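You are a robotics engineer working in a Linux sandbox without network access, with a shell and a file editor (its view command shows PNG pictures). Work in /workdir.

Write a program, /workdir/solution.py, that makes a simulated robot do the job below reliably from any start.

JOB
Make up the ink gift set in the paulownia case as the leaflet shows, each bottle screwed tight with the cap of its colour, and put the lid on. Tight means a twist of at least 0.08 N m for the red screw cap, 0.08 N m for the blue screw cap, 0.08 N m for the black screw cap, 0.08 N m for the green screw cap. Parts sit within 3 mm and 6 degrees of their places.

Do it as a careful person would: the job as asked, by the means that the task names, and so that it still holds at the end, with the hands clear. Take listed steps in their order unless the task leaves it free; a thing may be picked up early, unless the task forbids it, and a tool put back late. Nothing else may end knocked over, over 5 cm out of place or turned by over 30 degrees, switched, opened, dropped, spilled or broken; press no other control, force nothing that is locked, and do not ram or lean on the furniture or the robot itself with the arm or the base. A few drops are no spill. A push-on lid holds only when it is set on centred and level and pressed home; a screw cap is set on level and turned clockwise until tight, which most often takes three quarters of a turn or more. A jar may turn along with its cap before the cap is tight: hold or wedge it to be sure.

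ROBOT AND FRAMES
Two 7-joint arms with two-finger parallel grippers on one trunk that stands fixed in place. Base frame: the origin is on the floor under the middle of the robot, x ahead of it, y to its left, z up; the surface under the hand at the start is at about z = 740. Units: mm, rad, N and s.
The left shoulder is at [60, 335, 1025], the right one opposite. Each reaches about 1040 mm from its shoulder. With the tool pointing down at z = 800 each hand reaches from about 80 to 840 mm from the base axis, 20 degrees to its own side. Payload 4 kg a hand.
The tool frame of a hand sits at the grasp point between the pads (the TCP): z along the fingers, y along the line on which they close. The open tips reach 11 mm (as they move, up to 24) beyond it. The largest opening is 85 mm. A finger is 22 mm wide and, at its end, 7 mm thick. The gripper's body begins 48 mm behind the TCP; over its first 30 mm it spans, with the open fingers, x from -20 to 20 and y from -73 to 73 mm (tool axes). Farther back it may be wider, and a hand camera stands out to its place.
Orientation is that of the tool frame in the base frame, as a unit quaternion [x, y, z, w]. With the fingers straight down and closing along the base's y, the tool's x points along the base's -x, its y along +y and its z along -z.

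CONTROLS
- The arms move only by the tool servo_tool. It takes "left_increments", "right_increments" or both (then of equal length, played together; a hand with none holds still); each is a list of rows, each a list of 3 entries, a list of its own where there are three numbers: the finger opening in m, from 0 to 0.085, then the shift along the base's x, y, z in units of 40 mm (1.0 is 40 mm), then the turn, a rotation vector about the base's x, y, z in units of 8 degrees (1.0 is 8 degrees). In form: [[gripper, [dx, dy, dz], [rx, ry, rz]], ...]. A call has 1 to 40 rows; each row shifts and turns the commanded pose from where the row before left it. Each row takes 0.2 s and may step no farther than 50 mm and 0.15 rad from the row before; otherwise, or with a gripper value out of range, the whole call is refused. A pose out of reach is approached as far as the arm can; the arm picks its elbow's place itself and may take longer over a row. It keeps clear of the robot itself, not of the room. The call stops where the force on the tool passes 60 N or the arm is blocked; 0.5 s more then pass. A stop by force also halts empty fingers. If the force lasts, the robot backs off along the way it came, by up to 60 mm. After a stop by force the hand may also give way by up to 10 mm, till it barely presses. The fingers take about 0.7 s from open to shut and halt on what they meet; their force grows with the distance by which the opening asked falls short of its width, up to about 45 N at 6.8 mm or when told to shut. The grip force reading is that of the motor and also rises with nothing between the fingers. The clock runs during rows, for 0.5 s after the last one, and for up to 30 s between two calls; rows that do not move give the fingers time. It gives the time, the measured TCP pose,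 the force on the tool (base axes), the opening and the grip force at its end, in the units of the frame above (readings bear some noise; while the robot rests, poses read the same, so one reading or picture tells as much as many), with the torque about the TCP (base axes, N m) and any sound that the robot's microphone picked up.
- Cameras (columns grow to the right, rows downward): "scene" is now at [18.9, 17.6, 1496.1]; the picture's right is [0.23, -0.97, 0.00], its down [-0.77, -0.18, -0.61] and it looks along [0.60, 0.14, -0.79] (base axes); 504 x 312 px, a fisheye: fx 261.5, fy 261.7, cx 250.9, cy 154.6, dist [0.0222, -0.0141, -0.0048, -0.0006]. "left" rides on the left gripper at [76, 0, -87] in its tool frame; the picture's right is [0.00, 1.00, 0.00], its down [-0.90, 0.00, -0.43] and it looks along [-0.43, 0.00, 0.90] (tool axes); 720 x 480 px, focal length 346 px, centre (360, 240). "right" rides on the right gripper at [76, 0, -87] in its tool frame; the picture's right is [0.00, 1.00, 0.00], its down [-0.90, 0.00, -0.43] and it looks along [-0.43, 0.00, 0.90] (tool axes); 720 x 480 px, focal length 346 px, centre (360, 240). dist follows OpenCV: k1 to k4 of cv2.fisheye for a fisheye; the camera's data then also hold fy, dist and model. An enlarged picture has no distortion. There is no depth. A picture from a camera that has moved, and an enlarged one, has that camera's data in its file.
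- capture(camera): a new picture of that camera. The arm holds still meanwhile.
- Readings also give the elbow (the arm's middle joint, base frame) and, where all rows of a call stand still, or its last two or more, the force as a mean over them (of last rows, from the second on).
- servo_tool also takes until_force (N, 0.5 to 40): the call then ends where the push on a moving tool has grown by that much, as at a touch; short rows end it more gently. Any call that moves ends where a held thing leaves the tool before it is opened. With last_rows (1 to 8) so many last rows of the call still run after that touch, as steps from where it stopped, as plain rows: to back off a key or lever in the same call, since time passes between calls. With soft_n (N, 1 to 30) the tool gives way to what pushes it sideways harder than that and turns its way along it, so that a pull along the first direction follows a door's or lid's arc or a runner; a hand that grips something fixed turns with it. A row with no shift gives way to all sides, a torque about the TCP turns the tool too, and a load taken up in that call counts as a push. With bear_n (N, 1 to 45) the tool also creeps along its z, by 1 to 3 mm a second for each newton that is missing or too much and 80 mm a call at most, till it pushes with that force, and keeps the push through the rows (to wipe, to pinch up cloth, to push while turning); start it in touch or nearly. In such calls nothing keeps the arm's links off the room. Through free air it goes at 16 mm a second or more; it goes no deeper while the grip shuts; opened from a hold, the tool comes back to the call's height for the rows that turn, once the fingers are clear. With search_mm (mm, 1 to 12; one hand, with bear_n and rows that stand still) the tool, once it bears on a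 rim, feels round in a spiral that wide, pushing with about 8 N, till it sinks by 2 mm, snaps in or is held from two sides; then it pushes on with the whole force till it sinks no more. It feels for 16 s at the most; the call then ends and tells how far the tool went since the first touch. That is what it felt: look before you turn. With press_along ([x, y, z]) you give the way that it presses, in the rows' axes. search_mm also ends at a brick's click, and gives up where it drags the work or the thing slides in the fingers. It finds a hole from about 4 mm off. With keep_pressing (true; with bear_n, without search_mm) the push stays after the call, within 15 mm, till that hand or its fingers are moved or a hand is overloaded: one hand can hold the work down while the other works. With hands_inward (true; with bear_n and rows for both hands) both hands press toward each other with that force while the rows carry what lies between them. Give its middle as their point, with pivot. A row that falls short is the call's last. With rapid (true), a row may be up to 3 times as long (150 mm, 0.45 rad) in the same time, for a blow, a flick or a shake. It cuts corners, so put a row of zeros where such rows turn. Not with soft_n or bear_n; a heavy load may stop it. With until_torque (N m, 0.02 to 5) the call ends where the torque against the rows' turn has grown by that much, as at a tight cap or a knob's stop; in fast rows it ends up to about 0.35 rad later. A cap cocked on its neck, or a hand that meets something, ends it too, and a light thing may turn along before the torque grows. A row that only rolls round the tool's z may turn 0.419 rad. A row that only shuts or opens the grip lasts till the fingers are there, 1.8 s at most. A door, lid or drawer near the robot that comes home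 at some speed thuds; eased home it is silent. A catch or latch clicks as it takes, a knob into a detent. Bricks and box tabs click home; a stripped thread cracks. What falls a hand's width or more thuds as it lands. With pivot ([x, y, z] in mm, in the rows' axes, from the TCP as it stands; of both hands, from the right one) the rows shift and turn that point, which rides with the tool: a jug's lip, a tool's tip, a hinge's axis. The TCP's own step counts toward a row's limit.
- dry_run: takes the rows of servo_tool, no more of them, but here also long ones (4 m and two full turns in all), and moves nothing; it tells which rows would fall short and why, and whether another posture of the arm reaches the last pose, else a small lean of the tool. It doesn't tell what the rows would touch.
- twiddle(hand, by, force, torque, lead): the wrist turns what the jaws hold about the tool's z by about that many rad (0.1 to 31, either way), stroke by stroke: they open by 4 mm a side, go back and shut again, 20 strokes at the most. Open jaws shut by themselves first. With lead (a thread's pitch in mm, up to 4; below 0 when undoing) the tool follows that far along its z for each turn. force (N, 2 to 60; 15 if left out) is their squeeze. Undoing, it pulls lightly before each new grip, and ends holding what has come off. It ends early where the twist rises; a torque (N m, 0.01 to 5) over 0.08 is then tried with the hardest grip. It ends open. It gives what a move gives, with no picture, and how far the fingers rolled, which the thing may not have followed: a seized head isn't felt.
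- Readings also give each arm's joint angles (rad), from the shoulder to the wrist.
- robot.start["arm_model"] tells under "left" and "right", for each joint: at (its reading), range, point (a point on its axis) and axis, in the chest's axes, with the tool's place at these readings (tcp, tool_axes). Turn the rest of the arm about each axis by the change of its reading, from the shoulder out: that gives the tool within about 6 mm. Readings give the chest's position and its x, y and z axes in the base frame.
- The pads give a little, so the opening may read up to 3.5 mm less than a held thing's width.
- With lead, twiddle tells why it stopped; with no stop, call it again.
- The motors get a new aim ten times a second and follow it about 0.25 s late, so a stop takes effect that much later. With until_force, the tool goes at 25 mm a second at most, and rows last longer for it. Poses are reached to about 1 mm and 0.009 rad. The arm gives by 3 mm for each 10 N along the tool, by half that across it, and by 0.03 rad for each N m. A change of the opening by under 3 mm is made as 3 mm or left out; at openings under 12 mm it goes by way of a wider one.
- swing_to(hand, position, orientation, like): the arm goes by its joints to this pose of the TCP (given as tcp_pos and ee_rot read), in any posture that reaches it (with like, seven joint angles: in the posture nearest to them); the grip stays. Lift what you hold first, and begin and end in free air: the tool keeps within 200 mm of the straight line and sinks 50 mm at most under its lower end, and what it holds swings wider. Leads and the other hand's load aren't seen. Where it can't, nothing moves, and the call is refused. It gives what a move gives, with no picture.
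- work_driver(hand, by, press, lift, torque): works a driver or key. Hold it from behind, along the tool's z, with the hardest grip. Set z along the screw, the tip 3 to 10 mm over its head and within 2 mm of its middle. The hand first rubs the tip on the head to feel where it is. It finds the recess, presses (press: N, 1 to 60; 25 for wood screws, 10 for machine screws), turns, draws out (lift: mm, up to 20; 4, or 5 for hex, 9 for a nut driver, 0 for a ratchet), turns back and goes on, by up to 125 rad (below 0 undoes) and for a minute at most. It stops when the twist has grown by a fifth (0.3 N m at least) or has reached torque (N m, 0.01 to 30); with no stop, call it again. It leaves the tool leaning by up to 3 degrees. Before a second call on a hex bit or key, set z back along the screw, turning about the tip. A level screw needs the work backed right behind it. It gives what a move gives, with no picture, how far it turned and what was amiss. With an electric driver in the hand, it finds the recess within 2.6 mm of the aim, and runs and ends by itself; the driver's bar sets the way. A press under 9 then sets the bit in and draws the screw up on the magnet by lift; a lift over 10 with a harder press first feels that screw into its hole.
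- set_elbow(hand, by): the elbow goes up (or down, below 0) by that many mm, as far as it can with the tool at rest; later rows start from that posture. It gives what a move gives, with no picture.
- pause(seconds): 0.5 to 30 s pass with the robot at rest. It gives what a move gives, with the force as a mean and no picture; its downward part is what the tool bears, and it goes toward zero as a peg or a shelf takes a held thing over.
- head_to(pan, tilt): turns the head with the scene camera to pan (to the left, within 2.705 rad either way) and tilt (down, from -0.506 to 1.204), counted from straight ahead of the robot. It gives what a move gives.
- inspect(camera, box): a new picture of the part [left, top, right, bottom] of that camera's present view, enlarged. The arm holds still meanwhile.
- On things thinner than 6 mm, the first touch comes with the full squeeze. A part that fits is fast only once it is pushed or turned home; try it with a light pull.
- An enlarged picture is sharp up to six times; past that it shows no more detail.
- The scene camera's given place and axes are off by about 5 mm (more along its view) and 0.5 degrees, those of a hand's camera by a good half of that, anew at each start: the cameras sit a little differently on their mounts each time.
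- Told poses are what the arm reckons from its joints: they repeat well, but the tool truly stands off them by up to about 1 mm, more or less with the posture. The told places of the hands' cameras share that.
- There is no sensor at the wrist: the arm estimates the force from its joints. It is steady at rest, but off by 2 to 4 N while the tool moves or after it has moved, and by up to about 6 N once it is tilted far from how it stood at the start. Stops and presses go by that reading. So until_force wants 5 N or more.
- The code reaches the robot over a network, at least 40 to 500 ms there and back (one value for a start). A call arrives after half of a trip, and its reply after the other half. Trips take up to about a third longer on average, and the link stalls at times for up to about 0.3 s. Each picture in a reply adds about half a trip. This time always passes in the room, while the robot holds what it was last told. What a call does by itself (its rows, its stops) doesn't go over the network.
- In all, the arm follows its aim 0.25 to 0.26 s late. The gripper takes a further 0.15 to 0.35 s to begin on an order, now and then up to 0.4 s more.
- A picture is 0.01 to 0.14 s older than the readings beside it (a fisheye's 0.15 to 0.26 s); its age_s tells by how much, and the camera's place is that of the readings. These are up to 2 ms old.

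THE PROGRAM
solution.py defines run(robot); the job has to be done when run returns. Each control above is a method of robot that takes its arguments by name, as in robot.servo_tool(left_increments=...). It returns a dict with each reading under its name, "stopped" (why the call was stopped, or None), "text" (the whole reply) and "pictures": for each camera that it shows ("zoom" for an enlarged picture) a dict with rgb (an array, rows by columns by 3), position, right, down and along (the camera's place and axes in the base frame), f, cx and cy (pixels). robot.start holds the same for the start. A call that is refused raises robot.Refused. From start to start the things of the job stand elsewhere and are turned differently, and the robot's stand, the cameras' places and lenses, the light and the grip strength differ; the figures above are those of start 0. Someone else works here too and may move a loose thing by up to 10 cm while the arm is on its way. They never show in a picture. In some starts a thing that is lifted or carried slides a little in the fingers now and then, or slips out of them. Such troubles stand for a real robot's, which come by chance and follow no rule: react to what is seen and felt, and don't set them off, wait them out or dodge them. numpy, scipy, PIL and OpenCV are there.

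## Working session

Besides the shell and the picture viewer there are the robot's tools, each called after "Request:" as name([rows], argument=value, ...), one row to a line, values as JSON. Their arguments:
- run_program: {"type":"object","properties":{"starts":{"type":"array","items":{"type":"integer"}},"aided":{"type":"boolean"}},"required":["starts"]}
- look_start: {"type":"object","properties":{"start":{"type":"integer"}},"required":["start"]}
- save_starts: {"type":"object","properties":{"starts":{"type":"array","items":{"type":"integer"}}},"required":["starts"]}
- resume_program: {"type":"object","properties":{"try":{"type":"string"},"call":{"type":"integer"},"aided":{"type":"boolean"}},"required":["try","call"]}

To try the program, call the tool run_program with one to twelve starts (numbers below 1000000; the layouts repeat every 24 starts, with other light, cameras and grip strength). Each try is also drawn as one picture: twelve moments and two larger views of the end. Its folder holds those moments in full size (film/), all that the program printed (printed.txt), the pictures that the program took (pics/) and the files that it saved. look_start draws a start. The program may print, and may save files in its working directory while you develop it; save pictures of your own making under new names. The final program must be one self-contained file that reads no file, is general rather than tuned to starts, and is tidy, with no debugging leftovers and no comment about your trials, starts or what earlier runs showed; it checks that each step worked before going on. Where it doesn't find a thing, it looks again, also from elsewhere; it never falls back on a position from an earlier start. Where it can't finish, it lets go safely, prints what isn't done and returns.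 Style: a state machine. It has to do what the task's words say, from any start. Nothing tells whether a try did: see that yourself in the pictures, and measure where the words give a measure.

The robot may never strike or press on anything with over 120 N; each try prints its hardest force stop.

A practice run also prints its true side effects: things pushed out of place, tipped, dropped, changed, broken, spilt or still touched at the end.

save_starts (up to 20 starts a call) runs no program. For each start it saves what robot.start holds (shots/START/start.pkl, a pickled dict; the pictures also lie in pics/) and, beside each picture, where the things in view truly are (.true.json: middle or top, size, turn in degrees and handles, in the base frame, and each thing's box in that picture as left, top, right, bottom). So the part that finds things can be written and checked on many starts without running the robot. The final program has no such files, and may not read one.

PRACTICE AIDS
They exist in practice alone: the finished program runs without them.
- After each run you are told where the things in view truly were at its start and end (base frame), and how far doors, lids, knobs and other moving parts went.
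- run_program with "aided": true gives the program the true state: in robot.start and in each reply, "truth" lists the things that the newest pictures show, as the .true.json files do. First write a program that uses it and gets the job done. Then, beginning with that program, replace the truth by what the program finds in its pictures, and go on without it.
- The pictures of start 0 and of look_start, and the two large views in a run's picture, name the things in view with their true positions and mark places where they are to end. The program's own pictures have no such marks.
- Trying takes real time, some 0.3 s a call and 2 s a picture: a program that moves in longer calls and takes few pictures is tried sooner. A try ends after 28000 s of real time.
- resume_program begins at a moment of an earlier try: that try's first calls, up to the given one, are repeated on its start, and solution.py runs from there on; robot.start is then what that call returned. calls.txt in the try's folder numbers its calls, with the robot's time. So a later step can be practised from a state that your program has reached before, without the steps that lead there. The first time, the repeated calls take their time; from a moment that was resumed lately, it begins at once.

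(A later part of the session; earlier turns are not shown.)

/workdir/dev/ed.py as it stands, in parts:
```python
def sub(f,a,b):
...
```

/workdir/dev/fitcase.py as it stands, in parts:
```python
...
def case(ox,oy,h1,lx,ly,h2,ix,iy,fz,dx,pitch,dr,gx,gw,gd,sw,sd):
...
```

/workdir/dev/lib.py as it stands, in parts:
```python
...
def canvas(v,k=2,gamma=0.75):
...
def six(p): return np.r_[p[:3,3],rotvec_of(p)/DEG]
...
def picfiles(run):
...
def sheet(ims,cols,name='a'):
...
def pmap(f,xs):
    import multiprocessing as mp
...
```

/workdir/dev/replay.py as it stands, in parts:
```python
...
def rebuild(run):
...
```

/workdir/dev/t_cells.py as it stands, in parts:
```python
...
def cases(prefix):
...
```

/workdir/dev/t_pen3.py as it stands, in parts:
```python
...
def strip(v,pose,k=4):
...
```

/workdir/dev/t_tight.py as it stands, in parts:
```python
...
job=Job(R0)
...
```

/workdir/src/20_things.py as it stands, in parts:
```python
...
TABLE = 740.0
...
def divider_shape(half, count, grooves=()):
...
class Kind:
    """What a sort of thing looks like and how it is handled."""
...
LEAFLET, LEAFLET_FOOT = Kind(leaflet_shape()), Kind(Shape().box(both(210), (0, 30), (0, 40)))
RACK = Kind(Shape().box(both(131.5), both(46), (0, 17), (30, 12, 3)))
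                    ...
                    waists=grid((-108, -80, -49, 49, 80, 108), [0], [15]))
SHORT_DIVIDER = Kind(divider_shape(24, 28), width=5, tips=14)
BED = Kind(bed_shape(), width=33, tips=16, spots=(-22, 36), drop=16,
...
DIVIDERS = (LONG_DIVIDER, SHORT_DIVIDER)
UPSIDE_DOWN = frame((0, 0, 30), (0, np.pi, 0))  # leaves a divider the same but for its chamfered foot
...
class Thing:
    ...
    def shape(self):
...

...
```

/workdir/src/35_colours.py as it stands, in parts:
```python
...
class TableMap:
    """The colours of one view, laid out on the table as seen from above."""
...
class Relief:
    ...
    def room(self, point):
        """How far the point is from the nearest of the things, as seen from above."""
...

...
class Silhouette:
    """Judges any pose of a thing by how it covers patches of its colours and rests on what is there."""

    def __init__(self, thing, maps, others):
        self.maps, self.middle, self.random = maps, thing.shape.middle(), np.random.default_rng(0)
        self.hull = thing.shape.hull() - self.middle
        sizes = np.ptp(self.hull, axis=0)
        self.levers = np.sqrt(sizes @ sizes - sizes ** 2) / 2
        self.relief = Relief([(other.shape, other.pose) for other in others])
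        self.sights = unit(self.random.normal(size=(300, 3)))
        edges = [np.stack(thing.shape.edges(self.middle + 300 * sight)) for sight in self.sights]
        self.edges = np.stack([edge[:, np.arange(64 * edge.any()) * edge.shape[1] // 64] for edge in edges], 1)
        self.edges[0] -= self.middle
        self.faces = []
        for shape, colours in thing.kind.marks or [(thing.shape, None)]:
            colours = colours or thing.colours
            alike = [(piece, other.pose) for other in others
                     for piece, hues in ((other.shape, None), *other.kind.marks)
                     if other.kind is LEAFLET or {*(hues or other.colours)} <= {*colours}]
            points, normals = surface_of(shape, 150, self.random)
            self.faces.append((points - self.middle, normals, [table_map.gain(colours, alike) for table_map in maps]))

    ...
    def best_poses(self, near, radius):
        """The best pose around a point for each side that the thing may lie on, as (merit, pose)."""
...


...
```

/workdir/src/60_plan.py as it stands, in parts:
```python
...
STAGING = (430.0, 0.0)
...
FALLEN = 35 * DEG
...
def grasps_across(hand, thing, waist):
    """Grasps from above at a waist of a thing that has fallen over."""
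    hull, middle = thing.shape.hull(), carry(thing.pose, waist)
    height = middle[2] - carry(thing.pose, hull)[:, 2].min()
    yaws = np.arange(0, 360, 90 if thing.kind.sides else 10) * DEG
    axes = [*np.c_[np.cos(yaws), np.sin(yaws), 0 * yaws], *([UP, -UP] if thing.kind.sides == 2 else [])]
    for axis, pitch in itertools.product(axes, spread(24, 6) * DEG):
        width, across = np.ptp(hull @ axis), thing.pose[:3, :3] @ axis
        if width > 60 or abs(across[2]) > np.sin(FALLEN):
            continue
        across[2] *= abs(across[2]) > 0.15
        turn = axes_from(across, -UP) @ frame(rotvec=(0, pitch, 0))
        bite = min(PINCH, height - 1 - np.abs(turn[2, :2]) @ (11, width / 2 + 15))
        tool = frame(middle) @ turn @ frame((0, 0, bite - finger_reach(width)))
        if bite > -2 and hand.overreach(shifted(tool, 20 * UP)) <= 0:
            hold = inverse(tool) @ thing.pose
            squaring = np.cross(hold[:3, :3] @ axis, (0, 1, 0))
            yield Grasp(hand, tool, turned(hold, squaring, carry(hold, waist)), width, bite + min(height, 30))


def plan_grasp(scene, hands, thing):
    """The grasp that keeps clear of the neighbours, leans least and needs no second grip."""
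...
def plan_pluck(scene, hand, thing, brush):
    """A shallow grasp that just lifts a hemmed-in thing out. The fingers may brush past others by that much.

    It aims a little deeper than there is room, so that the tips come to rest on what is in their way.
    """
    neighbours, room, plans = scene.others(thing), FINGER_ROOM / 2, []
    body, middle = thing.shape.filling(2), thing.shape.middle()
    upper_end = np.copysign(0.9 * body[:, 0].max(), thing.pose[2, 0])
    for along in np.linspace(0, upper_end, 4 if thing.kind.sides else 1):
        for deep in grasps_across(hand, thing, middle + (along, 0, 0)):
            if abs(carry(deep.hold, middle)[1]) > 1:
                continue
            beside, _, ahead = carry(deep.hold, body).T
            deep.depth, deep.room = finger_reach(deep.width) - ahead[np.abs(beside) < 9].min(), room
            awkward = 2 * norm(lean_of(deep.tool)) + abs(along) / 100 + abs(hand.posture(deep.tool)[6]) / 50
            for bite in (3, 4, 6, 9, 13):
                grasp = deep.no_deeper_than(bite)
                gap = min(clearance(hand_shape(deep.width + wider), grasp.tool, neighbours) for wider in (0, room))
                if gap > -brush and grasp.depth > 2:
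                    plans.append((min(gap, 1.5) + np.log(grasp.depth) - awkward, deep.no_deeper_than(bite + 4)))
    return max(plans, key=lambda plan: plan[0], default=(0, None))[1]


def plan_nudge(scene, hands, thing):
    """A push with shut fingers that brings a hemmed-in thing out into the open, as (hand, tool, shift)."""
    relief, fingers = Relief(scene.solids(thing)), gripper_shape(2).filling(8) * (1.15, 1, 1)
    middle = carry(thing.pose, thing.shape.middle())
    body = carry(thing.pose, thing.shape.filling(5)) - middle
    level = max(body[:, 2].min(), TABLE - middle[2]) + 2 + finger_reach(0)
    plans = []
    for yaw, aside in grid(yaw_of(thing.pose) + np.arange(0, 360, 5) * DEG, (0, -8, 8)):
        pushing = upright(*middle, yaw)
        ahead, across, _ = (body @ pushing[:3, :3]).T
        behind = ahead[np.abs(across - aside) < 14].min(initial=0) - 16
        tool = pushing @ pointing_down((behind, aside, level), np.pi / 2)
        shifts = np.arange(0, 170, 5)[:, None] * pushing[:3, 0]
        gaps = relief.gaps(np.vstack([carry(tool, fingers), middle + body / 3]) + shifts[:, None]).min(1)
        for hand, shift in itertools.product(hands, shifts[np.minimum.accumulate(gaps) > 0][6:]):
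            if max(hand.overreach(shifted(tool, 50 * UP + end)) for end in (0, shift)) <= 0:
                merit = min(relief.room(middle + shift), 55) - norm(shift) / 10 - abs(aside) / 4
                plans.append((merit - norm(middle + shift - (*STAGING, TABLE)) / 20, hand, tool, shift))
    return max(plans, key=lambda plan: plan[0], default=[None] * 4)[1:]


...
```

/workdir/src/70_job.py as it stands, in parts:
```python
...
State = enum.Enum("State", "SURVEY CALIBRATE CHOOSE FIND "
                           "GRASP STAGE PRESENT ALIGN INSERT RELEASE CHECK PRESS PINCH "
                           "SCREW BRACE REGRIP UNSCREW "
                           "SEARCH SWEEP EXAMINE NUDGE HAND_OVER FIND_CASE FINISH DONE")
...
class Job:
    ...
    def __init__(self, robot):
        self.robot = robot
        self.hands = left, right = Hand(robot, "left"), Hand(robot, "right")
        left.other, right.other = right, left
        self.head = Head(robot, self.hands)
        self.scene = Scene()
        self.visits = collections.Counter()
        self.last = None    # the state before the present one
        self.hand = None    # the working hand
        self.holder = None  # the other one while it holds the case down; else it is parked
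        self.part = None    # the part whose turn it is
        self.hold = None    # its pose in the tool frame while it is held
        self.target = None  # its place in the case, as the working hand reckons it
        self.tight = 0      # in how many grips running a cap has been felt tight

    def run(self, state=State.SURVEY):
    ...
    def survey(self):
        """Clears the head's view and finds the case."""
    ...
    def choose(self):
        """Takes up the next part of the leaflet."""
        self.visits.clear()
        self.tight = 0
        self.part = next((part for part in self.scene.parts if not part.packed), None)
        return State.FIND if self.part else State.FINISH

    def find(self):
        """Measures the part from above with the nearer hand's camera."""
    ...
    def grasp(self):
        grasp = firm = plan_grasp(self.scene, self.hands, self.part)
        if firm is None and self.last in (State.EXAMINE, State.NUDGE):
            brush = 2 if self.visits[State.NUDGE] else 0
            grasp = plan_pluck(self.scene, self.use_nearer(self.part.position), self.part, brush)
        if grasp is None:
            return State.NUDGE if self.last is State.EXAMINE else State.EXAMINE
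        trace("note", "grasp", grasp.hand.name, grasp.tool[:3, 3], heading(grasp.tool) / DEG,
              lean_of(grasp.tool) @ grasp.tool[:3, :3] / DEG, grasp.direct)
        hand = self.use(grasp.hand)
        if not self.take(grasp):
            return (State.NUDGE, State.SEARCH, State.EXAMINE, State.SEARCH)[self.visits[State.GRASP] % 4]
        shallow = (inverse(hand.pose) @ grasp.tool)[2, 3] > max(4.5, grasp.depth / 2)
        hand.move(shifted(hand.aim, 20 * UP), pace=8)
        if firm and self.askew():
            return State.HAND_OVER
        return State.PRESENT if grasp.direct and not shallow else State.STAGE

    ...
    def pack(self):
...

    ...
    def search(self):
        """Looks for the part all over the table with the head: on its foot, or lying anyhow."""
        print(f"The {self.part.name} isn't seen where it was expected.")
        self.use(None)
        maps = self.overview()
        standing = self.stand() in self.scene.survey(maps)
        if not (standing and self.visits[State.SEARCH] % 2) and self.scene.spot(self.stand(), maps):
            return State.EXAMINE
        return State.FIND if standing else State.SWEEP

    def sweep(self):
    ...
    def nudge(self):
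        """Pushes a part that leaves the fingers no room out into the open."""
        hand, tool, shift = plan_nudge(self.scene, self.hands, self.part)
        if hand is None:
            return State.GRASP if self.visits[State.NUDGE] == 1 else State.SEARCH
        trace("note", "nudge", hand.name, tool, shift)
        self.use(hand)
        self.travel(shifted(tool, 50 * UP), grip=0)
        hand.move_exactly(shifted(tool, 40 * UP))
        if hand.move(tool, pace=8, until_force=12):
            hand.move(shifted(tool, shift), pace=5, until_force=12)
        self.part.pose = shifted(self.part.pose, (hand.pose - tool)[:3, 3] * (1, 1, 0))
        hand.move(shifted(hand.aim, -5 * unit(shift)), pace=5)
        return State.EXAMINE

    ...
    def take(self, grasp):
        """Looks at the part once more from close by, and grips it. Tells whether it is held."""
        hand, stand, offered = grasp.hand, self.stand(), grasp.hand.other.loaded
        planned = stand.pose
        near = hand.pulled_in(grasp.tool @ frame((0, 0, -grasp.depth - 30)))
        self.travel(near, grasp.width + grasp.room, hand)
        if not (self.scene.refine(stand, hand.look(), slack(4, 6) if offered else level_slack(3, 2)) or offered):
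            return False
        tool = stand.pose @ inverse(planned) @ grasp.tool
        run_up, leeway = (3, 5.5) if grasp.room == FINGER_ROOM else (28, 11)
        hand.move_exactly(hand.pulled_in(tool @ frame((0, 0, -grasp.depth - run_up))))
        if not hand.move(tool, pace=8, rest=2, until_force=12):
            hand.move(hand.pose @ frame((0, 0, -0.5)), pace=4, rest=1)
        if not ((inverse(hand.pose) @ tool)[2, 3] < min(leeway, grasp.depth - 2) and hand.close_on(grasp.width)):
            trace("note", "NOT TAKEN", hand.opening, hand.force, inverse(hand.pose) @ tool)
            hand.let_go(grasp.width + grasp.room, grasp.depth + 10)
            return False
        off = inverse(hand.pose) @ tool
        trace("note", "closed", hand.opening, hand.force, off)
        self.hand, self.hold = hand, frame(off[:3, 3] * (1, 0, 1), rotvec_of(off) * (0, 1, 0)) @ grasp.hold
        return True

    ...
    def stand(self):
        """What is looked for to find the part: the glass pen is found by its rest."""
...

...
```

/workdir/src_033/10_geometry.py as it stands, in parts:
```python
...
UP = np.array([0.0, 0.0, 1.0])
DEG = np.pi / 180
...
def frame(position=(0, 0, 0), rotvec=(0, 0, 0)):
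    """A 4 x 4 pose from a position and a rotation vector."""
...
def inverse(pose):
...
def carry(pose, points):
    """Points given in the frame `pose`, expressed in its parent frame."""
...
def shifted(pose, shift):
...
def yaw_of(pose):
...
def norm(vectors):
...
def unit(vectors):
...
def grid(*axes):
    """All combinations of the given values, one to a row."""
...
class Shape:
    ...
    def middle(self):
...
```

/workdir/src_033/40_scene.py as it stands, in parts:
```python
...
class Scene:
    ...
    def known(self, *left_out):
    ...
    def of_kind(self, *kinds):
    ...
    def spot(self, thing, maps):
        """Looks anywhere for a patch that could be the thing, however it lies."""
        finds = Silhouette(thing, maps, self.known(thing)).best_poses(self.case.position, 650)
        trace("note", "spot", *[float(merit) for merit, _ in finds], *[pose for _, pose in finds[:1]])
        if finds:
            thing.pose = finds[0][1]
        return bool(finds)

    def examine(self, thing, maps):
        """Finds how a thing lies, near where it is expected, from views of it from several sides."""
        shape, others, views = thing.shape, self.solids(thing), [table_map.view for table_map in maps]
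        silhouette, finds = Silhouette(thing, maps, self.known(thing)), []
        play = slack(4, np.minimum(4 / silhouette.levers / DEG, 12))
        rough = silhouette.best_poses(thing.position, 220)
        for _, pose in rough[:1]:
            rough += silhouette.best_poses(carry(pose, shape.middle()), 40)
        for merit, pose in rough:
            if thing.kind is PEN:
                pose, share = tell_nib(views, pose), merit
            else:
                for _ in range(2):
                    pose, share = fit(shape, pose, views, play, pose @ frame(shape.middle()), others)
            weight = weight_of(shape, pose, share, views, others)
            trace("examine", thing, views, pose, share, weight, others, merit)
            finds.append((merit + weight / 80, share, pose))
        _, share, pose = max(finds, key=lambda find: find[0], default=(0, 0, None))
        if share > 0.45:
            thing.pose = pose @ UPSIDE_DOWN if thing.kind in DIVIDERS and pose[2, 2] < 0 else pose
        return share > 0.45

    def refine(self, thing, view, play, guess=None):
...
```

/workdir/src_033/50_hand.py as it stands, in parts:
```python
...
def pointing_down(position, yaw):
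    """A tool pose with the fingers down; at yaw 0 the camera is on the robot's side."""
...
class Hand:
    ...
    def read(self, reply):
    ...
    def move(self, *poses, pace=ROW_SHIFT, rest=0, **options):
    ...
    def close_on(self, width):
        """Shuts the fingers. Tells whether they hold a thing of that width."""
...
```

```bash
cd /workdir; cat dev/ed.py; cat dev/lib.py; cat dev/replay.py | head -80; sed -n '/^class TableMap/,/^class Silhouette/p' src/35_colours.py; ls runs/035_start29/pics | sed -n 1,5p; grep -n "" runs/035_start29/calls.txt | sed -n 195,208p | cut -c1-160
```

```text
def sub(f,a,b):
    s=open(f).read(); assert a in s,(f,a); open(f,'w').write(s.replace(a,b))
def cut(f,a,b,new):
    s=open(f).read(); i=s.index(a); j=s.index(b,i) if b else len(s); open(f,'w').write(s[:i]+new+s[j:])
G,T,V,C,M,S,H,P,J,D='src/10_geometry.py','src/20_things.py','src/30_seeing.py','src/35_colours.py','src/37_marks.py','src/40_scene.py','src/50_hand.py','src/60_plan.py','src/70_job.py','dev/debug.py'
# offline helpers: loads the sources and stored pictures
import glob,json,os,time,sys
for _f in sorted(glob.glob('/workdir/src/*.py')): exec(compile(open(_f).read(),_f,'exec'))
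np.set_printoptions(precision=2,suppress=True,linewidth=170)
def load(f):
    p=json.load(open(f[:-4]+'.json')); p['rgb']=np.ascontiguousarray(cv2.imread(f)[:,:,::-1]); return p
_M=np.eye(4); _a=np.radians(25.5); _M[:3,:3]=np.c_[[0,1,0],[-np.cos(_a),0,-np.sin(_a)],[-np.sin(_a),0,np.cos(_a)]]; _M[:3,3]=[76.3,0,-86.4]
def view_of(f,opening=12,err=np.eye(4)):
    v=View(load(f),err,[]); v.file=f
    if v.told[2,3]<1400: v.tool=v.told@inverse(_M); v.hiders=[(gripper_shape(opening),v.tool)]
    return v
def canvas(v,k=2,gamma=0.75):
    return cv2.resize((255*(np.clip(v.image[:,:,::-1],0,255)/255.)**gamma).astype(np.uint8),None,fx=k,fy=k,interpolation=cv2.INTER_CUBIC)
def dots(im,px,k,col,r=1):
    for u in px: cv2.circle(im,tuple(int(round(((x+.5)*k-.5)*16)) for x in np.clip(u,-1e4,1e4)),int(16*r),col,-1,cv2.LINE_AA,4)
def overlay(v,shape,pose,k=2,im=None,others=()):
    im=canvas(v,k) if im is None else im
    m=Match(v,shape,pose,2,others); px=v.project(carry(pose,m.points)); ok=m.found.copy(); ok[m.found]=np.abs(m.errors(pose))<1
    dots(im,px[ok],k,(0,255,0)); dots(im,px[~ok],k,(0,0,255)); return im
def six(p): return np.r_[p[:3,3],rotvec_of(p)/DEG]
def xyw(p): return np.r_[p[:3,3],yaw_of(p)/DEG]
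def truth(k):
    T={}
    for c in ('scene','left','right'):
        for t in json.load(open(f'/workdir/shots/{k}/pics/000_{c}.true.json'))['things']:
            n=t['name']
            if n=='short divider': n+=str(t['centre'])
            T[n]=upright(*t['centre'][:2],t['foot_top_z'][0],t['yaw']*DEG)
    if 'long divider' in T: T['rack']=T['long divider']@frame((0,-30,-8))
    if 'gift glass pen' in T: T['rest']=T['gift glass pen']@frame((-9,0,0)); T['rest'][2,3]=740
    return T
import pickle
def trace(*a): pass
def _shape(b,c):
    s=Shape(); s.boxes,s.cylinders=b,c; return s
def _solids(o): return [(_shape(b,c),p) for b,c,p in o]
def records(run,tags=None,name=''):
    out=[]; f=open(f'/workdir/runs/{run}/fits.pkl','rb'); last=None
    while True:
        try: r=pickle.load(f)
        except EOFError: break
        if tags and r['tag'] not in tags or name not in r['name']: continue
        key=(r['tag'],r['name'],r['views'][0][0])
        if key==last: out[-1]['poses'].append(r['pose']); continue
        last=key; r['run']=run; r['poses']=[r['pose']]; r['others']=_solids(r['others']); out.append(r)
    return out
@functools.lru_cache(None)
def picfiles(run):
    calls=[int(l.split()[0]) for l in open(f'/workdir/runs/{run}/calls.txt') if 'capture' in l or 'inspect' in l]
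    fs=sorted((f for f in glob.glob(f'/workdir/runs/{run}/pics/*.png') if '/000_' not in f),key=lambda f:int(os.path.basename(f).split('_')[0]))
    assert len(fs)==len(calls),(len(fs),len(calls)); return dict(zip(calls,fs))
def rviews(r):
    vs=[]
    for call,pose,h in r['views']:
        f=picfiles(r['run'])[call]
        v=View(load(f),np.eye(4),_solids(h)); v.pose=pose; v.file=f; vs.append(v)
        for i,(s,p) in enumerate(v.hiders):
            if len(s.boxes)>8: o=2*min(abs(s.boxes[0][:,1])); v.hiders[i]=((hand_shape if s.cylinders else gripper_shape)(o),p)
    return vs
def kind_of(name): return {t.name:t.kind for t in Scene().things}[name]
def terr(r,pose):
    h=kind_of(r['name']).shape.hull(); c=carry(pose,(h.min(0)+h.max(0))/2)
    t=min(r['truth'],key=lambda t:norm(np.array(t['centre'])-c)); return c-t['centre'],t
def crop(v,shape,pose,others=(),size=300,pad=12,draw=True):
    px=v.project(carry(pose,shape.hull())); c=(px.min(0)+px.max(0))/2; h=np.ptp(px,axis=0).max()/2+pad; k=size/2/h
    A=np.array([[k,0,size/2-k*c[0]],[0,k,size/2-k*c[1]]])
    im=cv2.warpAffine((255*(np.clip(v.image[:,:,::-1],0,255)/255.)**0.65).astype(np.uint8),A,(size,size),flags=cv2.INTER_CUBIC)
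    if draw:
        m=Match(v,shape,pose,2,others); p=v.project(carry(pose,m.points))@A[:,:2].T+A[:,2]; ok=m.found.copy(); ok[m.found]=np.abs(m.errors(pose))<1
        for u,o in zip(p,ok): cv2.circle(im,tuple(int(x*16) for x in u),20,(0,255,0) if o else (255,0,255),-1,cv2.LINE_AA,4)
    return im
def sheet(ims,cols,name='a'):
    ims=list(ims)+[np.zeros_like(ims[0])]*(-len(ims)%cols)
    cv2.imwrite(f'/workdir/view/{name}.jpg',np.vstack([np.hstack(ims[i:i+cols]) for i in range(0,len(ims),cols)]))
def pmap(f,xs):
    import multiprocessing as mp
    with mp.get_context('fork').Pool(os.cpu_count()) as p: return p.map(f,xs,1)
# rebuilds the scene of a clean run from its first pictures
exec(open('/workdir/dev/lib.py').read())
class R0: start=pickle.load(open('/workdir/shots/0/start.pkl','rb'))
def rebuild(run):
    fs=sorted((f for f in glob.glob(f'runs/{run}/pics/*.png') if '/000_' not in f),key=lambda f:int(os.path.basename(f).split('_')[0]))
    s=Scene(); v=view_of(fs[0]); s.locate(s.case,[TableMap(v)]); s.orient(s.case,[v]); E={}
    E['right'],s.case.pose,_=calibrate([view_of(f,85) for f in fs[1:5]],s.case.pose)
    E['left'],s.case.pose,_=calibrate([view_of(f,85) for f in fs[5:9]],s.case.pose)
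    v=view_of(fs[9]); seen,_=fit(s.case.shape,s.case.pose,[v],slack((22,22,8),(.5,.5,1.5)))
    E['zoom']=inverse(v.told)@s.case.pose@inverse(seen)@v.pose
    s.survey([TableMap(view_of(f,err=E['zoom'])) for f in fs[10:13]])
    return s,lambda n,o=85:view_of(f'runs/{run}/pics/{n}.png',o,E[n.split('_')[1]])
class TableMap:
    """The colours of one view, laid out on the table as seen from above."""

    STEP = 2.5

    def __init__(self, view):
        self.view = view
        axes = np.arange(*TABLE_X, self.STEP), np.arange(*TABLE_Y, self.STEP)
        points = grid(*axes, [TABLE])
        self.points = points.reshape(*map(len, axes), 3)
        self.shown = view.shows(points).reshape(self.points.shape[:2])
        self.colours = {name: layer * self.shown
                        for name, layer in likeness(view, view.project(self.points)).items()}

    def patches(self, colours, known):
        """How surely each spot has one of the colours and shows none of the known things."""
        own = sum(self.colours[colour] for colour in colours)
        patchy = own > 0.1
        own[patchy] *= self.view.shows(self.points[patchy], known, margin=3)
        return own

    def gain(self, colours, known):
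        """How much each spot speaks for a thing of the colours, or against it. Clear glass has none."""
        if not colours:
            return np.float32(glitter(self.view, self.view.project(self.points)) * self.shown - 0.15)
        foreign = 1 - sum(self.colours[colour] for colour in colours)
        return self.patches(colours, known) - 0.35 * foreign * self.shown - 0.4 * self.colours["table"] - 0.05

    def behind(self, layer, points):
        """A layer's values where the lines of sight through the points meet the table."""
        eye = self.view.eye
        spots = eye[:2] + (points[..., :2] - eye[:2]) * (eye[2] - TABLE) / np.maximum(eye[2] - points[..., 2:], 1)
        cells = (spots - self.points[0, 0, :2]) / self.STEP
        return cv2.remap(layer, np.float32(cells[..., 1]), np.float32(cells[..., 0]), cv2.INTER_LINEAR)

    def stencils(self, hull, place, yaws):
        """For each yaw, weights for the inside of a thing's outline and for a band around it."""
        eye = self.view.eye - place
        hulls = np.stack([carry(upright(0, 0, 0, yaw), hull) for yaw in yaws])
        outlines = (eye + (hulls - eye) * eye[2] / (eye[2] - hulls[..., 2:]))[..., 1::-1] / self.STEP
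        half = int(np.abs(outlines).max()) + 5
        stencils = []
        for outline in outlines:
            inside = np.zeros((2 * half + 1,) * 2, np.uint8)
            cv2.fillConvexPoly(inside, cv2.convexHull(np.rint(outline + half).astype(np.int32)), 1)
            near, far = (cv2.dilate(inside, disc(radius)) for radius in (1, 4))
            stencils.append([np.float32(mask / mask.sum()) for mask in (inside, far - near)])
        return stencils, half

    def search(self, hull, colours, yaws, known):
        """Where patches of the colours, other than the known ones, have the outline of the hull.

        Gives (merit, pose), the best first.
        """
        own = self.patches(colours, known)
        layers = own, (self.colours["table"] + 1 - own) / 2
        patches = cv2.morphologyEx(np.uint8(own > 0.4), cv2.MORPH_CLOSE, disc(2))
        _, _, boxes, middles = cv2.connectedComponentsWithStats(patches)
        least = 0.3 * cv2.contourArea(cv2.convexHull(np.float32(hull[:, :2] / self.STEP)))
        finds = []
        for (column, row, width, height, area), middle in zip(boxes[1:], middles[1:].astype(int)):
            if area < least:
                continue
            stencils, half = self.stencils(hull, self.points[middle[1], middle[0]], yaws)
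            window = np.s_[row:row + height + 2 * half, column:column + width + 2 * half]
            inside, around = (np.pad(layer, half)[window] for layer in layers)
            merits = np.stack([cv2.matchTemplate(inside, inner, cv2.TM_CCORR)
                               * cv2.matchTemplate(around, outer, cv2.TM_CCORR) for inner, outer in stencils])
            places = self.points[row:row + height, column:column + width]
            for _ in range(2):
                turn, down, right = best = np.unravel_index(merits.argmax(), merits.shape)
                finds.append((merits[best], upright(*places[down, right], yaws[turn])))
                merits[:, norm(places - places[down, right]) < np.ptp(hull[:, 1])] = 0
        return sorted((find for find in finds if find[0] > 0.1), key=lambda find: -find[0])


def surface_of(shape, count, random):
    """Points spread evenly over a shape's hull, and the normals there."""
    hull = ConvexHull(shape.hull())
    corners = hull.points[hull.simplices]
    areas = np.cumsum(norm(np.cross(corners[:, 1] - corners[:, 0], corners[:, 2] - corners[:, 0])))
    faces = np.searchsorted(areas, (np.arange(count) + 0.5) / count * areas[-1])
    return np.einsum("ij,ijk->ik", random.dirichlet((1, 1, 1), count), corners[faces]), hull.equations[faces, :3]


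class Relief:
    """The height of the table and of the things that stand on it."""

    def __init__(self, solids):
        self.corner = np.array([TABLE_X[0], TABLE_Y[0]])
        self.heights = np.full((int(np.ptp(TABLE_Y)), int(np.ptp(TABLE_X))), TABLE, np.float32)
        pieces = [carry(pose, piece) for shape, pose in solids for piece in shape.pieces()]
        for piece in sorted(pieces, key=lambda piece: piece[:, 2].max()):
            cv2.fillConvexPoly(self.heights, cv2.convexHull(np.int32(piece[:, :2] - self.corner)), piece[:, 2].max())

    def gaps(self, points):
        """How far the points are over it."""
        return points[..., 2] - cv2.remap(self.heights, np.float32(points[..., :2] - self.corner), None,
                                          cv2.INTER_NEAREST, borderMode=cv2.BORDER_REPLICATE)

    def room(self, point):
        """How far the point is from the nearest of the things, as seen from above."""
        column, row = np.clip(point[:2] - self.corner, 0, np.array(self.heights.shape[::-1]) - 1).astype(int)
        return self.rooms[row, column]

    def rooms(self):
        return cv2.distanceTransform(np.uint8(self.heights == TABLE), cv2.DIST_L2, 5)


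class Silhouette:
000_left.json
000_left.png
000_right.json
000_right.png
000_scene.json
195:195 412.3 s servo_tool
196:196 412.4 s capture
197:197 415.0 s servo_tool
198:198 417.3 s servo_tool
199:199 418.4 s servo_tool
200:200 419.8 s head_to
201:201 420.0 s inspect
202:202 422.3 s head_to
203:203 422.4 s inspect
204:204 424.3 s head_to
205:205 424.4 s inspect
206:206 447.7 s servo_tool
207:207 450.4 s servo_tool
208:208 453.0 s servo_tool
```

```bash
cd /workdir; export OMP_NUM_THREADS=1 OPENBLAS_NUM_THREADS=1; cat > dev/t_spot.py <<'E'
exec(open('/workdir/dev/replay.py').read())
run='035_start29'; s,V=rebuild(run); pf=picfiles(run)
vs=[V(os.path.basename(pf[c])[:-4]) for c in (201,203,205)]
sheet([canvas(v,1) for v in vs],3,'a'); print(vs[0].image.shape)
s.pack(s.parts[0]); maps=[TableMap(v) for v in vs]; s.survey(maps); t=s.parts[1]
sil=Silhouette(t,maps,s.known(t))
for m,p in sil.best_poses(s.case.position,650): print(round(m,2),six(p@frame(t.shape.middle())))
print('near truth')
for m,p in sil.best_poses(np.array([312,-87,742.]),40): print(round(m,2),six(p@frame(t.shape.middle())))
g=[cv2.resize(np.uint8(np.clip(x*200+100,0,255))[::-1,::-1],None,fx=1.2,fy=1.2) for x in sil.faces[0][2]]; cv2.imwrite('view/b.png',np.hstack(g))
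E
python3 dev/t_spot.py
```

```text
(504, 504, 3)
3.11 [689.85 334.96 777.81 104.76 110.72  61.24]
3.1 [695.65 337.46 771.81 104.01 110.14  58.98]
3.04 [694.1  303.32 770.68 -97.67  89.23 -15.89]
2.73 [689.5  298.69 775.05 -92.    67.32   8.6 ]
2.68 [702.27 340.53 765.34 -19.38 -46.75  87.59]
near truth
0.89 [313.38 -92.4  765.79 103.13  37.59 -68.92]
0.77 [316.1  -91.81 757.74 -74.9  142.12 -28.21]
0.76 [ 316.52  -93.09  757.21   20.89  -21.47 -119.03]
0.59 [310.92 -87.13 745.37  90.52  51.53  43.38]
0.58 [313.26 -90.64 755.   -84.06 159.17   0.  ]
0.54 [312.43 -89.6  755.     0.     0.    58.54]
0.54 [310.87 -87.09 745.32 -56.79  99.51 -84.53]
```

View /workdir/view/a.jpg

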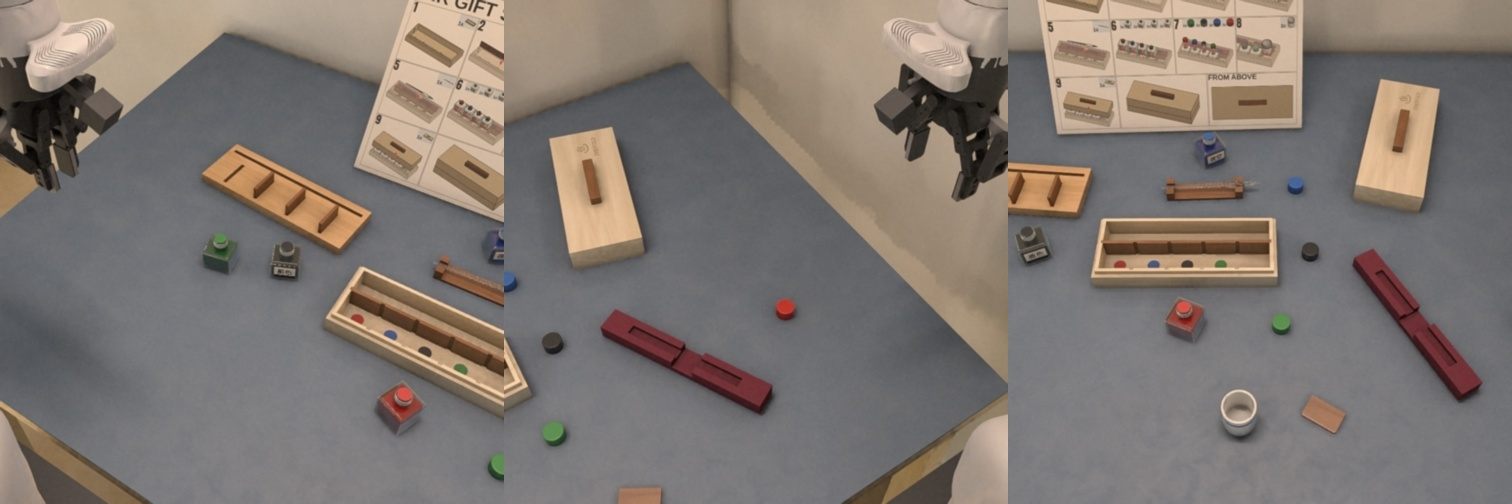

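View /workdir/view/b.png

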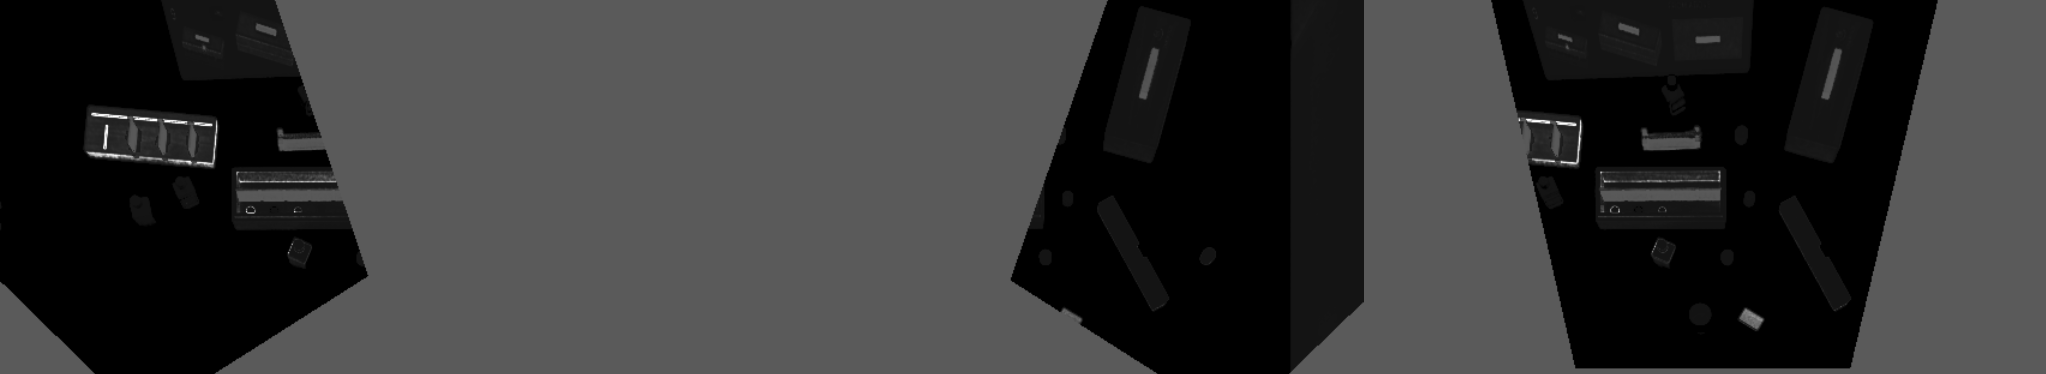

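```bash
cd /workdir; export OMP_NUM_THREADS=1 OPENBLAS_NUM_THREADS=1; rm -rf src_035; cp -r src src_035; cat > /tmp/e1.py <<'E'
exec(open('dev/ed.py').read())
sub(C,'''    """Judges any pose of a thing by how it covers patches of its colours and rests on what is there."""

    def __init__(self, thing, maps, others):''','''    """Judges any pose of a thing by how it covers patches of its colours and rests on what is there.

    Patches don't count on things of the same colours, nor on those of a deceptive kind.
    """

    def __init__(self, thing, maps, others, deceptive=(LEAFLET,)):''')
sub(C,"if other.kind is LEAFLET or {","if other.kind in deceptive or {")
sub(S,"finds = Silhouette(thing, maps, self.known(thing)).best_poses(self.case.position, 650)","finds = Silhouette(thing, maps, self.known(thing), (LEAFLET, RACK)).best_poses(self.case.position, 650)")
sub(T,"SHORT_DIVIDER = Kind(divider_shape(24, 28), width=5, tips=14)","SHORT_DIVIDER = Kind(divider_shape(24, 28), width=5, tips=14, waists=grid((0, -21, 21), [0], [15]))")
sub(P,"        if width > 60 or abs(across[2]) > np.sin(FALLEN):","        if width > 60 or abs(across[2]) > np.sin(FALLEN) or abs((waist - thing.shape.middle()) @ axis) > 1:")
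sub(P,'''            if abs(carry(deep.hold, middle)[1]) > 1:
                continue
''','')
sub(J,"        if not ((inverse(hand.pose) @ tool)[2, 3] < min(leeway, grasp.depth - 2) and hand.close_on(grasp.width)):","        short_by = (inverse(hand.pose) @ tool)[2, 3]\n        if not (short_by < np.clip(grasp.depth - 2, 1, leeway) and hand.close_on(grasp.width)):")
E
python3 /tmp/e1.py; sed -i 's/sil=Silhouette(t,maps,s.known(t))/sil=Silhouette(t,maps,s.known(t),(LEAFLET,RACK))/' dev/t_spot.py; python3 dev/t_spot.py; sed -n 1,45p src/35_colours.py; cat dev/t_cells.py
```

```text
(504, 504, 3)
1.85 [ 548.71  101.95  757.01 -106.87  102.04  -27.23]
1.72 [ 548.13  175.59  757.98 -106.93  102.    -29.74]
1.66 [542.35 189.09 765.37 -78.92  46.73  38.63]
1.62 [568.28  98.4  757.15 107.16 105.07  34.81]
1.57 [548.21 116.12 757.63 -24.44 -31.62  88.01]
1.41 [552.95 -29.7  764.     3.61  89.95  -3.61]
1.13 [560.16  46.64 755.   126.86 127.7    0.  ]
near truth
0.89 [313.38 -92.4  765.79 103.13  37.59 -68.92]
0.77 [316.1  -91.81 757.74 -74.9  142.12 -28.21]
0.76 [ 316.52  -93.09  757.21   20.89  -21.47 -119.03]
0.59 [310.92 -87.13 745.37  90.52  51.53  43.38]
0.58 [313.26 -90.64 755.   -84.06 159.17   0.  ]
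0.54 [312.43 -89.6  755.     0.     0.    58.54]
0.54 [310.87 -87.09 745.32 -56.79  99.51 -84.53]
# ---------------------------------------------------------------- seeing colours
# A tone is red over green, blue over green and brightness: logarithms, counted from the table's.

COLOURS = {  # typical tone, its scatter
    "table": ((0.0, 0.0, -0.05), (0.06, 0.06, 0.3)),
    "black": ((0.1, -0.14, -0.75), (0.08, 0.08, 0.4)),
    "white": ((0.11, -0.15, 0.4), (0.06, 0.06, 0.35)),
    "red": ((1.1, -0.17, -0.05), (0.35, 0.09, 0.45)),
    "green": ((-0.4, -0.62, -0.2), (0.25, 0.2, 0.45)),
    "blue": ((-0.15, 0.42, -0.15), (0.25, 0.17, 0.45)),
    "wine": ((0.95, 0.09, -0.65), (0.25, 0.09, 0.35)),
    "pale wood": ((0.23, -0.32, 0.55), (0.07, 0.08, 0.4)),
    "shaded pale wood": ((0.27, -0.39, -0.25), (0.05, 0.07, 0.35)),
    "beech": ((0.39, -0.48, 0.25), (0.07, 0.1, 0.35)),
    "walnut": ((0.48, -0.43, -0.3), (0.09, 0.09, 0.38)),
    "shaded walnut": ((0.49, -0.55, -0.9), (0.09, 0.16, 0.3)),
}
TABLE_X, TABLE_Y = (200.0, 980.0), (-700.0, 720.0)


def disc(radius):
    return cv2.getStructuringElement(cv2.MORPH_ELLIPSE, (2 * radius + 1,) * 2)


def tones(colours):
    logs = np.log(np.maximum(colours, 0) + 8)
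    return np.stack([logs[..., 0] - logs[..., 1], logs[..., 2] - logs[..., 1], logs.mean(-1)], -1)


def table_tone(view):
    """The table is the bluest of what fills much of the picture."""
    points = grid(np.arange(*TABLE_X, 12), np.arange(*TABLE_Y, 12), [TABLE])
    pixels = np.vstack([view.project(points[view.shows(points)]), view.centre])
    tone = tones(view.sample(pixels[None])[0])
    blueness = tone[:, 1] - tone[:, 0]
    return np.median(tone[blueness > np.percentile(blueness, 85) - 0.2], 0)


def likeness(view, pixels):
    """For each colour, how surely the pixels are of it."""
    tone = tones(view.sample(pixels)) - table_tone(view)
    odds = {name: (1 + (((tone - typical) / scatter) ** 2).sum(-1) / 6) ** -5
            for name, (typical, scatter) in COLOURS.items()}
    total = sum(odds.values()) + 1e-3
    return {name: (odd / total).astype(np.float32) for name, odd in odds.items()}
exec(open('/workdir/dev/t_tight.py').read().split("def cases")[0])
def cases(prefix):
    for d in sorted(glob.glob(f'runs/{prefix}*/log.txt')):
        run=d.split('/')[1]; seen=set()
        L=[l.split() for l in open(d) if l.startswith('==')]
        for a in L:
            nm=' '.join(a[2:a.index('call')])
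            if a[1]=='NUDGE' and nm not in seen and 'short' in nm:
                seen.add(nm); c=int(a[a.index('call')+1]); st=pickle.load(open(f'runs/{run}/state{c:03d}.pkl','rb'))
                s=scene_from(st['things']); yield run,c,s,next(p for p in s.parts if p.name==nm),st
if __name__=='__main__':
  ims=[]
  for run,c,s,t,st in cases('034'):
    rel=inverse(s.case.pose)@t.pose; nb=[o for o in s.others(t) if o.kind is not SHORT_DIVIDER]
    mk=[g for h in job.hands for w in t.kind.waists for g in grasps_across(h,t,w)]
    gap=lambda g,room: clearance(hand_shape(g.width+room),g.tool,nb)
    g=max(mk,key=lambda g:gap(g,8))
    print(run[-2:],t.name[-1],carry(rel,t.shape.middle()).round(),'x',rel[:3,0].round(1),'z',rel[:3,2].round(1),'gap %.1f w %.0f'%(gap(g,8),g.width),'2nd',any(second_grips(t.kind,g.hold,g.width)))
    v=view_of(picfiles(run)[c],err=st['head']); ims.append(cv2.putText(crop(v,t.shape,t.pose,size=250,pad=60,draw=False),run[-2:]+' '+t.name[-1],(5,20),0,.6,(0,255,255),2))
  sheet(ims,6)
```

```bash
cd /workdir; cat > dev/t_weights.py <<'E'
import re,glob,collections,numpy as np
R=collections.defaultdict(list)
for f in sorted(glob.glob('runs/03*/log.txt')+glob.glob('runs/02[6-9]*/log.txt')):
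    cur=[];part=None
    for l in list(open(f))+['== END x call 0']:
        m=re.match(r'== (\w+) (.*) ?call (\d+)',l)
        if m:
            if cur: R[re.sub(r' \d|red |blue |black |green ','',part)].append((*max(cur),f.split('/')[1],call))
            cur=[];part=m[2].strip();call=m[3]; ex=m[1]=='EXAMINE'
        m=re.match(r'\s+examine (\S+) (\S+) (\S+) (\[.*?\]) tilt (\d+) T:\[(.*?)\]',l)
        if m and ex: cur.append((float(m[1])+float(m[3])/80,float(m[1]),float(m[2]),float(m[3]),np.linalg.norm([float(x) for x in m[6].split()])))
for k,v in R.items():
    good=[x for x in v if x[4]<6]; bad=[x for x in v if x[4]>=6]
    print(k,len(good),len(bad))
    print('  good lowest',[('%.1f %.2f %d'%(x[1],x[2],x[3])) for x in sorted(good,key=lambda x:x[3])[:8]])
    print('  bad',[('%.1f %.2f %d e%d %s'%(x[1],x[2],x[3],x[4],x[5][:3])) for x in sorted(bad,key=lambda x:-x[3])[:14]])
E
python3 dev/t_weights.py; grep -n "def weight_of" -A8 src/30_seeing.py
```

```text
long divider 40 0
  good lowest ['3.6 0.91 168', '5.4 0.95 188', '4.5 0.77 211', '7.2 0.80 223', '5.1 0.87 250', '6.6 0.84 263', '5.8 0.91 265', '4.7 0.77 266']
  bad []
pen bed 14 0
  good lowest ['7.5 0.79 230', '7.1 0.90 242', '7.2 0.82 310', '7.4 0.86 328', '8.0 0.87 338', '7.5 0.85 344', '8.0 0.90 350', '6.6 0.83 362']
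  bad []
pen 56 14
  good lowest ['1.3 1.28 0', '1.2 1.20 0', '1.4 1.37 0', '1.4 1.44 0', '1.4 1.42 0', '1.4 1.43 0', '1.5 1.50 0', '1.5 1.52 0']
  bad ['1.1 1.11 0 e6 026', '1.3 1.29 0 e8 026', '1.3 1.32 0 e14 026', '1.4 1.39 0 e14 026', '1.4 1.37 0 e15 026', '1.3 1.32 0 e15 026', '1.3 1.26 0 e10 026', '0.7 0.70 0 e6 026', '0.6 0.57 0 e6 030', '0.6 0.58 0 e7 030', '0.6 0.58 0 e14 030', '1.4 1.35 0 e6 030', '1.2 1.18 0 e6 030', '1.2 1.23 0 e7 030']
short divider 129 10
  good lowest ['5.7 0.92 110', '3.7 0.95 121', '3.3 0.65 121', '5.1 0.95 142', '3.2 0.72 142', '5.5 0.71 143', '4.1 0.85 148', '6.4 0.79 150']
  bad ['2.8 0.73 174 e66 034', '4.2 0.72 144 e67 034', '4.5 0.73 121 e51 034', '3.6 0.61 83 e114 035', '3.3 0.64 76 e126 035', '3.6 0.62 68 e93 034', '4.1 0.59 49 e44 034', '3.5 0.57 35 e47 035', '3.0 0.55 30 e73 035', '3.4 0.57 22 e81 027']
cap 1 0
  good lowest ['8.2 0.90 172']
  bad []
173:def weight_of(shape, pose, share, views, others):
174-    """How many more of the edges in view speak for a fitted pose than against it."""
175-    return (2 * share - 1) * sum(len(view.outline(shape, pose, others)[0]) for view in views)
176-
177-
178-def register(view, shape, pose, others):
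179-    """Corrects the place of a view's camera by a thing whose pose is known."""
180-    seen, _ = fit(shape, pose, [view], slack((3, 3, 1.5), 0.15), others=others)
181-    trace("note", "register", inverse(pose) @ seen, float(_))
```

```bash
cd /workdir; export OMP_NUM_THREADS=1 OPENBLAS_NUM_THREADS=1; cat > /tmp/e2.py <<'E'
exec(open('dev/ed.py').read())
sub(S,'''            finds.append((merit + weight / 80, share, pose))
        _, share, pose = max(finds, key=lambda find: find[0], default=(0, 0, None))
        if share > 0.45:
            thing.pose = pose @ UPSIDE_DOWN if thing.kind in DIVIDERS and pose[2, 2] < 0 else pose
        return share > 0.45
''','''            finds.append((merit + weight / 80, share > 0.45 and (weight > 90 or thing.kind not in DIVIDERS), pose))
        _, sure, pose = max(finds, key=lambda find: find[0], default=(0, False, None))
        if sure:
            thing.pose = pose @ UPSIDE_DOWN if thing.kind in DIVIDERS and pose[2, 2] < 0 else pose
        return sure
''')
sub(J,'''        standing = self.stand() in self.scene.survey(maps)
        if not (standing and self.visits[State.SEARCH] % 2) and self.scene.spot(self.stand(), maps):
            return State.EXAMINE
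        return State.FIND if standing else State.SWEEP
''','''        standing, attempt = self.stand() in self.scene.survey(maps), self.visits[State.SEARCH]
        if attempt % 4 == 0:
            return State.SWEEP
        if not (standing and attempt % 2) and self.scene.spot(self.stand(), maps):
            return State.EXAMINE
        return State.FIND if standing else State.SWEEP
''')
sub(J,'''            return (State.NUDGE, State.SEARCH, State.EXAMINE, State.SEARCH)[self.visits[State.GRASP] % 4]
''','''            self.misses += 1
            return (State.NUDGE, State.SEARCH, State.EXAMINE)[(self.misses + bool(self.visits[State.EXAMINE])) % 3]
''')
sub(J,'''        self.tight = 0      # in how many grips running a cap has been felt tight
''','''        self.misses = 0     # how often it wasn't taken where it was seen
        self.tight = 0      # in how many grips running a cap has been felt tight
''')
sub(J,'''        self.visits.clear()
        self.tight = 0
''','''        self.visits.clear()
        self.misses = self.tight = 0
''')
sub(J,"hand.move(shifted(hand.aim, -5 * unit(shift)), pace=5)","hand.move(shifted(hand.aim, 5 * (UP - unit(shift))), pace=5)")
sub(J,'"""Pushes a part that leaves the fingers no room out into the open."""','"""Pushes or drags a part that leaves the fingers no room out into the open."""')
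sub(P,'''    """A push with shut fingers that brings a hemmed-in thing out into the open, as (hand, tool, shift)."""
''','''    """A push with shut fingers that brings a hemmed-in thing out into the open, as (hand, tool, shift).

    What lies flat can also be dragged, with the tips bearing on it.
    """
''')
sub(P,'''    plans = []
    for yaw, aside in grid(yaw_of(thing.pose) + np.arange(0, 360, 5) * DEG, (0, -8, 8)):
''','''    flat, plans = thing.kind in DIVIDERS and np.ptp(body[:, 2]) < 8, []
    for yaw, aside, dragging in grid(yaw_of(thing.pose) + np.arange(0, 360, 5) * DEG, (0, -8, 8), range(1 + flat)):
''')
sub(P,"        behind = ahead[np.abs(across - aside) < 14].min(initial=0) - 16\n        tool = pushing @ pointing_down((behind, aside, level), np.pi / 2)",
"        start = ahead.max() / 2 if dragging else ahead[np.abs(across - aside) < 14].min(initial=0) - 16\n        tool = pushing @ pointing_down((start, aside, level), np.pi / 2)")
sub(P,"shifts[np.minimum.accumulate(gaps) > 0][6:]):","shifts[np.minimum.accumulate(gaps) > 0][2:-2]):")
sub(P,'''                merit = min(relief.room(middle + shift), 55) - norm(shift) / 10 - abs(aside) / 4
                plans.append((merit - norm(middle + shift - (*STAGING, TABLE)) / 20, hand, tool, shift))
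''','''                gain = min(relief.room(middle + shift), 55) + min(norm(shift), 30)
                cost = norm(shift) / 10 + norm(middle + shift - (*STAGING, TABLE)) / 20 + abs(aside) / 4
                plans.append((gain - cost - 15 * dragging, hand, tool, shift))
''')
E
python3 /tmp/e2.py; cat > dev/t_nudge2.py <<'E'
exec(open('/workdir/dev/t_cells.py').read().split("if __name__")[0])
X=[(r,s,t) for p in ('034','035') for r,c,s,t,st in cases(p)]
def one(i):
    run,s,t=X[i]
    for o in s.of_kind(SHORT_DIVIDER):
        if o is not t and not o.packed: o.pose=None
    rel=inverse(s.case.pose)@t.pose; o=[run,t.name[-1],carry(rel,t.shape.middle()).round(),'x',rel[:3,0].round(1),'z',rel[:3,2].round(1)]
    g=plan_grasp(s,job.hands,t)
    if g: return o+['FIRM w %.0f'%g.width]
    h=min(job.hands,key=lambda h:norm(h.shoulder-t.position))
    if plan_pluck(s,h,t,0): return o+['pluck0']
    t0=time.time(); h2,tool,shift=plan_nudge(s,job.hands,t); dt=time.time()-t0
    if h2: o+=['nudge from',carry(inverse(s.case.pose),carry(tool,np.array([0,0,23.8]))).round(),'by',(shift@s.case.pose[:3,:3]).round(),'%.0f s'%dt]
    return o+['pluck2' if plan_pluck(s,h,t,2) else '-']
for r in pmap(one,range(len(X))): print(*r)
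E
python3 dev/t_nudge2.py
```

```text
034_start24 2 [-36. -22.   8.] x [ 1.   0.2 -0. ] z [ 0.2 -1.   0.1] nudge from [  4. -16.   6.] by [-15.  -2.   0.] 1 s -
034_start24 4 [82. 12. 30.] x [ 0.7  0.3 -0.7] z [ 0.7 -0.3  0.6] pluck0
034_start25 1 [-97. -19.  23.] x [-0.5  0.5  0.7] z [0.7 0.7 0. ] pluck0
034_start25 2 [-44. -13.  23.] x [0.  0.7 0.7] z [-1. -0.  0.] pluck0
034_start25 4 [-44. -15.  22.] x [0.  0.7 0.7] z [ 1. -0.  0.] pluck0
034_start26 2 [-35. -20.  29.] x [0. 0. 1.] z [-0.2 -1.   0. ] FIRM w 5
034_start26 3 [-61. -18.  25.] x [ 0.6  0.  -0.8] z [-0.  1.  0.] FIRM w 30
034_start26 4 [101. -15.  23.] x [0.7 0.1 0.7] z [-0.1  1.   0. ] pluck0
034_start27 4 [ 49. -18.  23.] x [ 0.2 -0.8 -0.6] z [1.  0.1 0.1] pluck0
034_start28 1 [-53. -15.  24.] x [0.6 0.6 0.5] z [-0.8  0.5  0.4] FIRM w 30
034_start28 2 [-91. -19.  19.] x [-0.  -0.9 -0.5] z [ 1. -0.  0.] nudge from [-58. -14.   7.] by [-10.  -2.   0.] 1 s pluck2
034_start28 3 [-88. -19.  19.] x [0.  0.9 0.5] z [ 1. -0.  0.] nudge from [-56. -14.   7.] by [-15.  -2.   0.] 0 s pluck2
034_start28 4 [100. -22.  22.] x [ 0.1 -0.7  0.7] z [1.  0.1 0. ] pluck0
034_start29 1 [-105.  -17.   23.] x [-0.7 -0.   0.7] z [0. 1. 0.] pluck0
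034_start29 2 [-23. -76.   2.] x [0.9 0.5 0. ] z [ 0.5 -0.9  0. ] FIRM w 30
034_start29 4 [ 44. -14.  22.] x [-0.7 -0.   0.7] z [0. 1. 0.] pluck0
035_start25 2 [-79. -21.   7.] x [ 1.  -0.2  0. ] z [-0.2 -1.   0. ] pluck2
035_start25 3 [-190.  135.   23.] x [0. 1. 0.] z [-0. -0.  1.] FIRM w 5
035_start25 4 [-146.  135.   23.] x [0. 1. 0.] z [-0. -0.  1.] FIRM w 5
035_start29 1 [-380.  130.   23.] x [0.1 1.  0. ] z [-0. -0.  1.] FIRM w 5
035_start29 3 [ 185. -230.    1.] x [-0.9  0.5 -0. ] z [0.5 0.9 0. ] FIRM w 48
035_start29 4 [ 86. -18.   6.] x [ 1.  -0.2 -0. ] z [-0.2 -1.   0. ] nudge from [ 73. -19.   5.] by [-30.  -2.   0.] 1 s -
```

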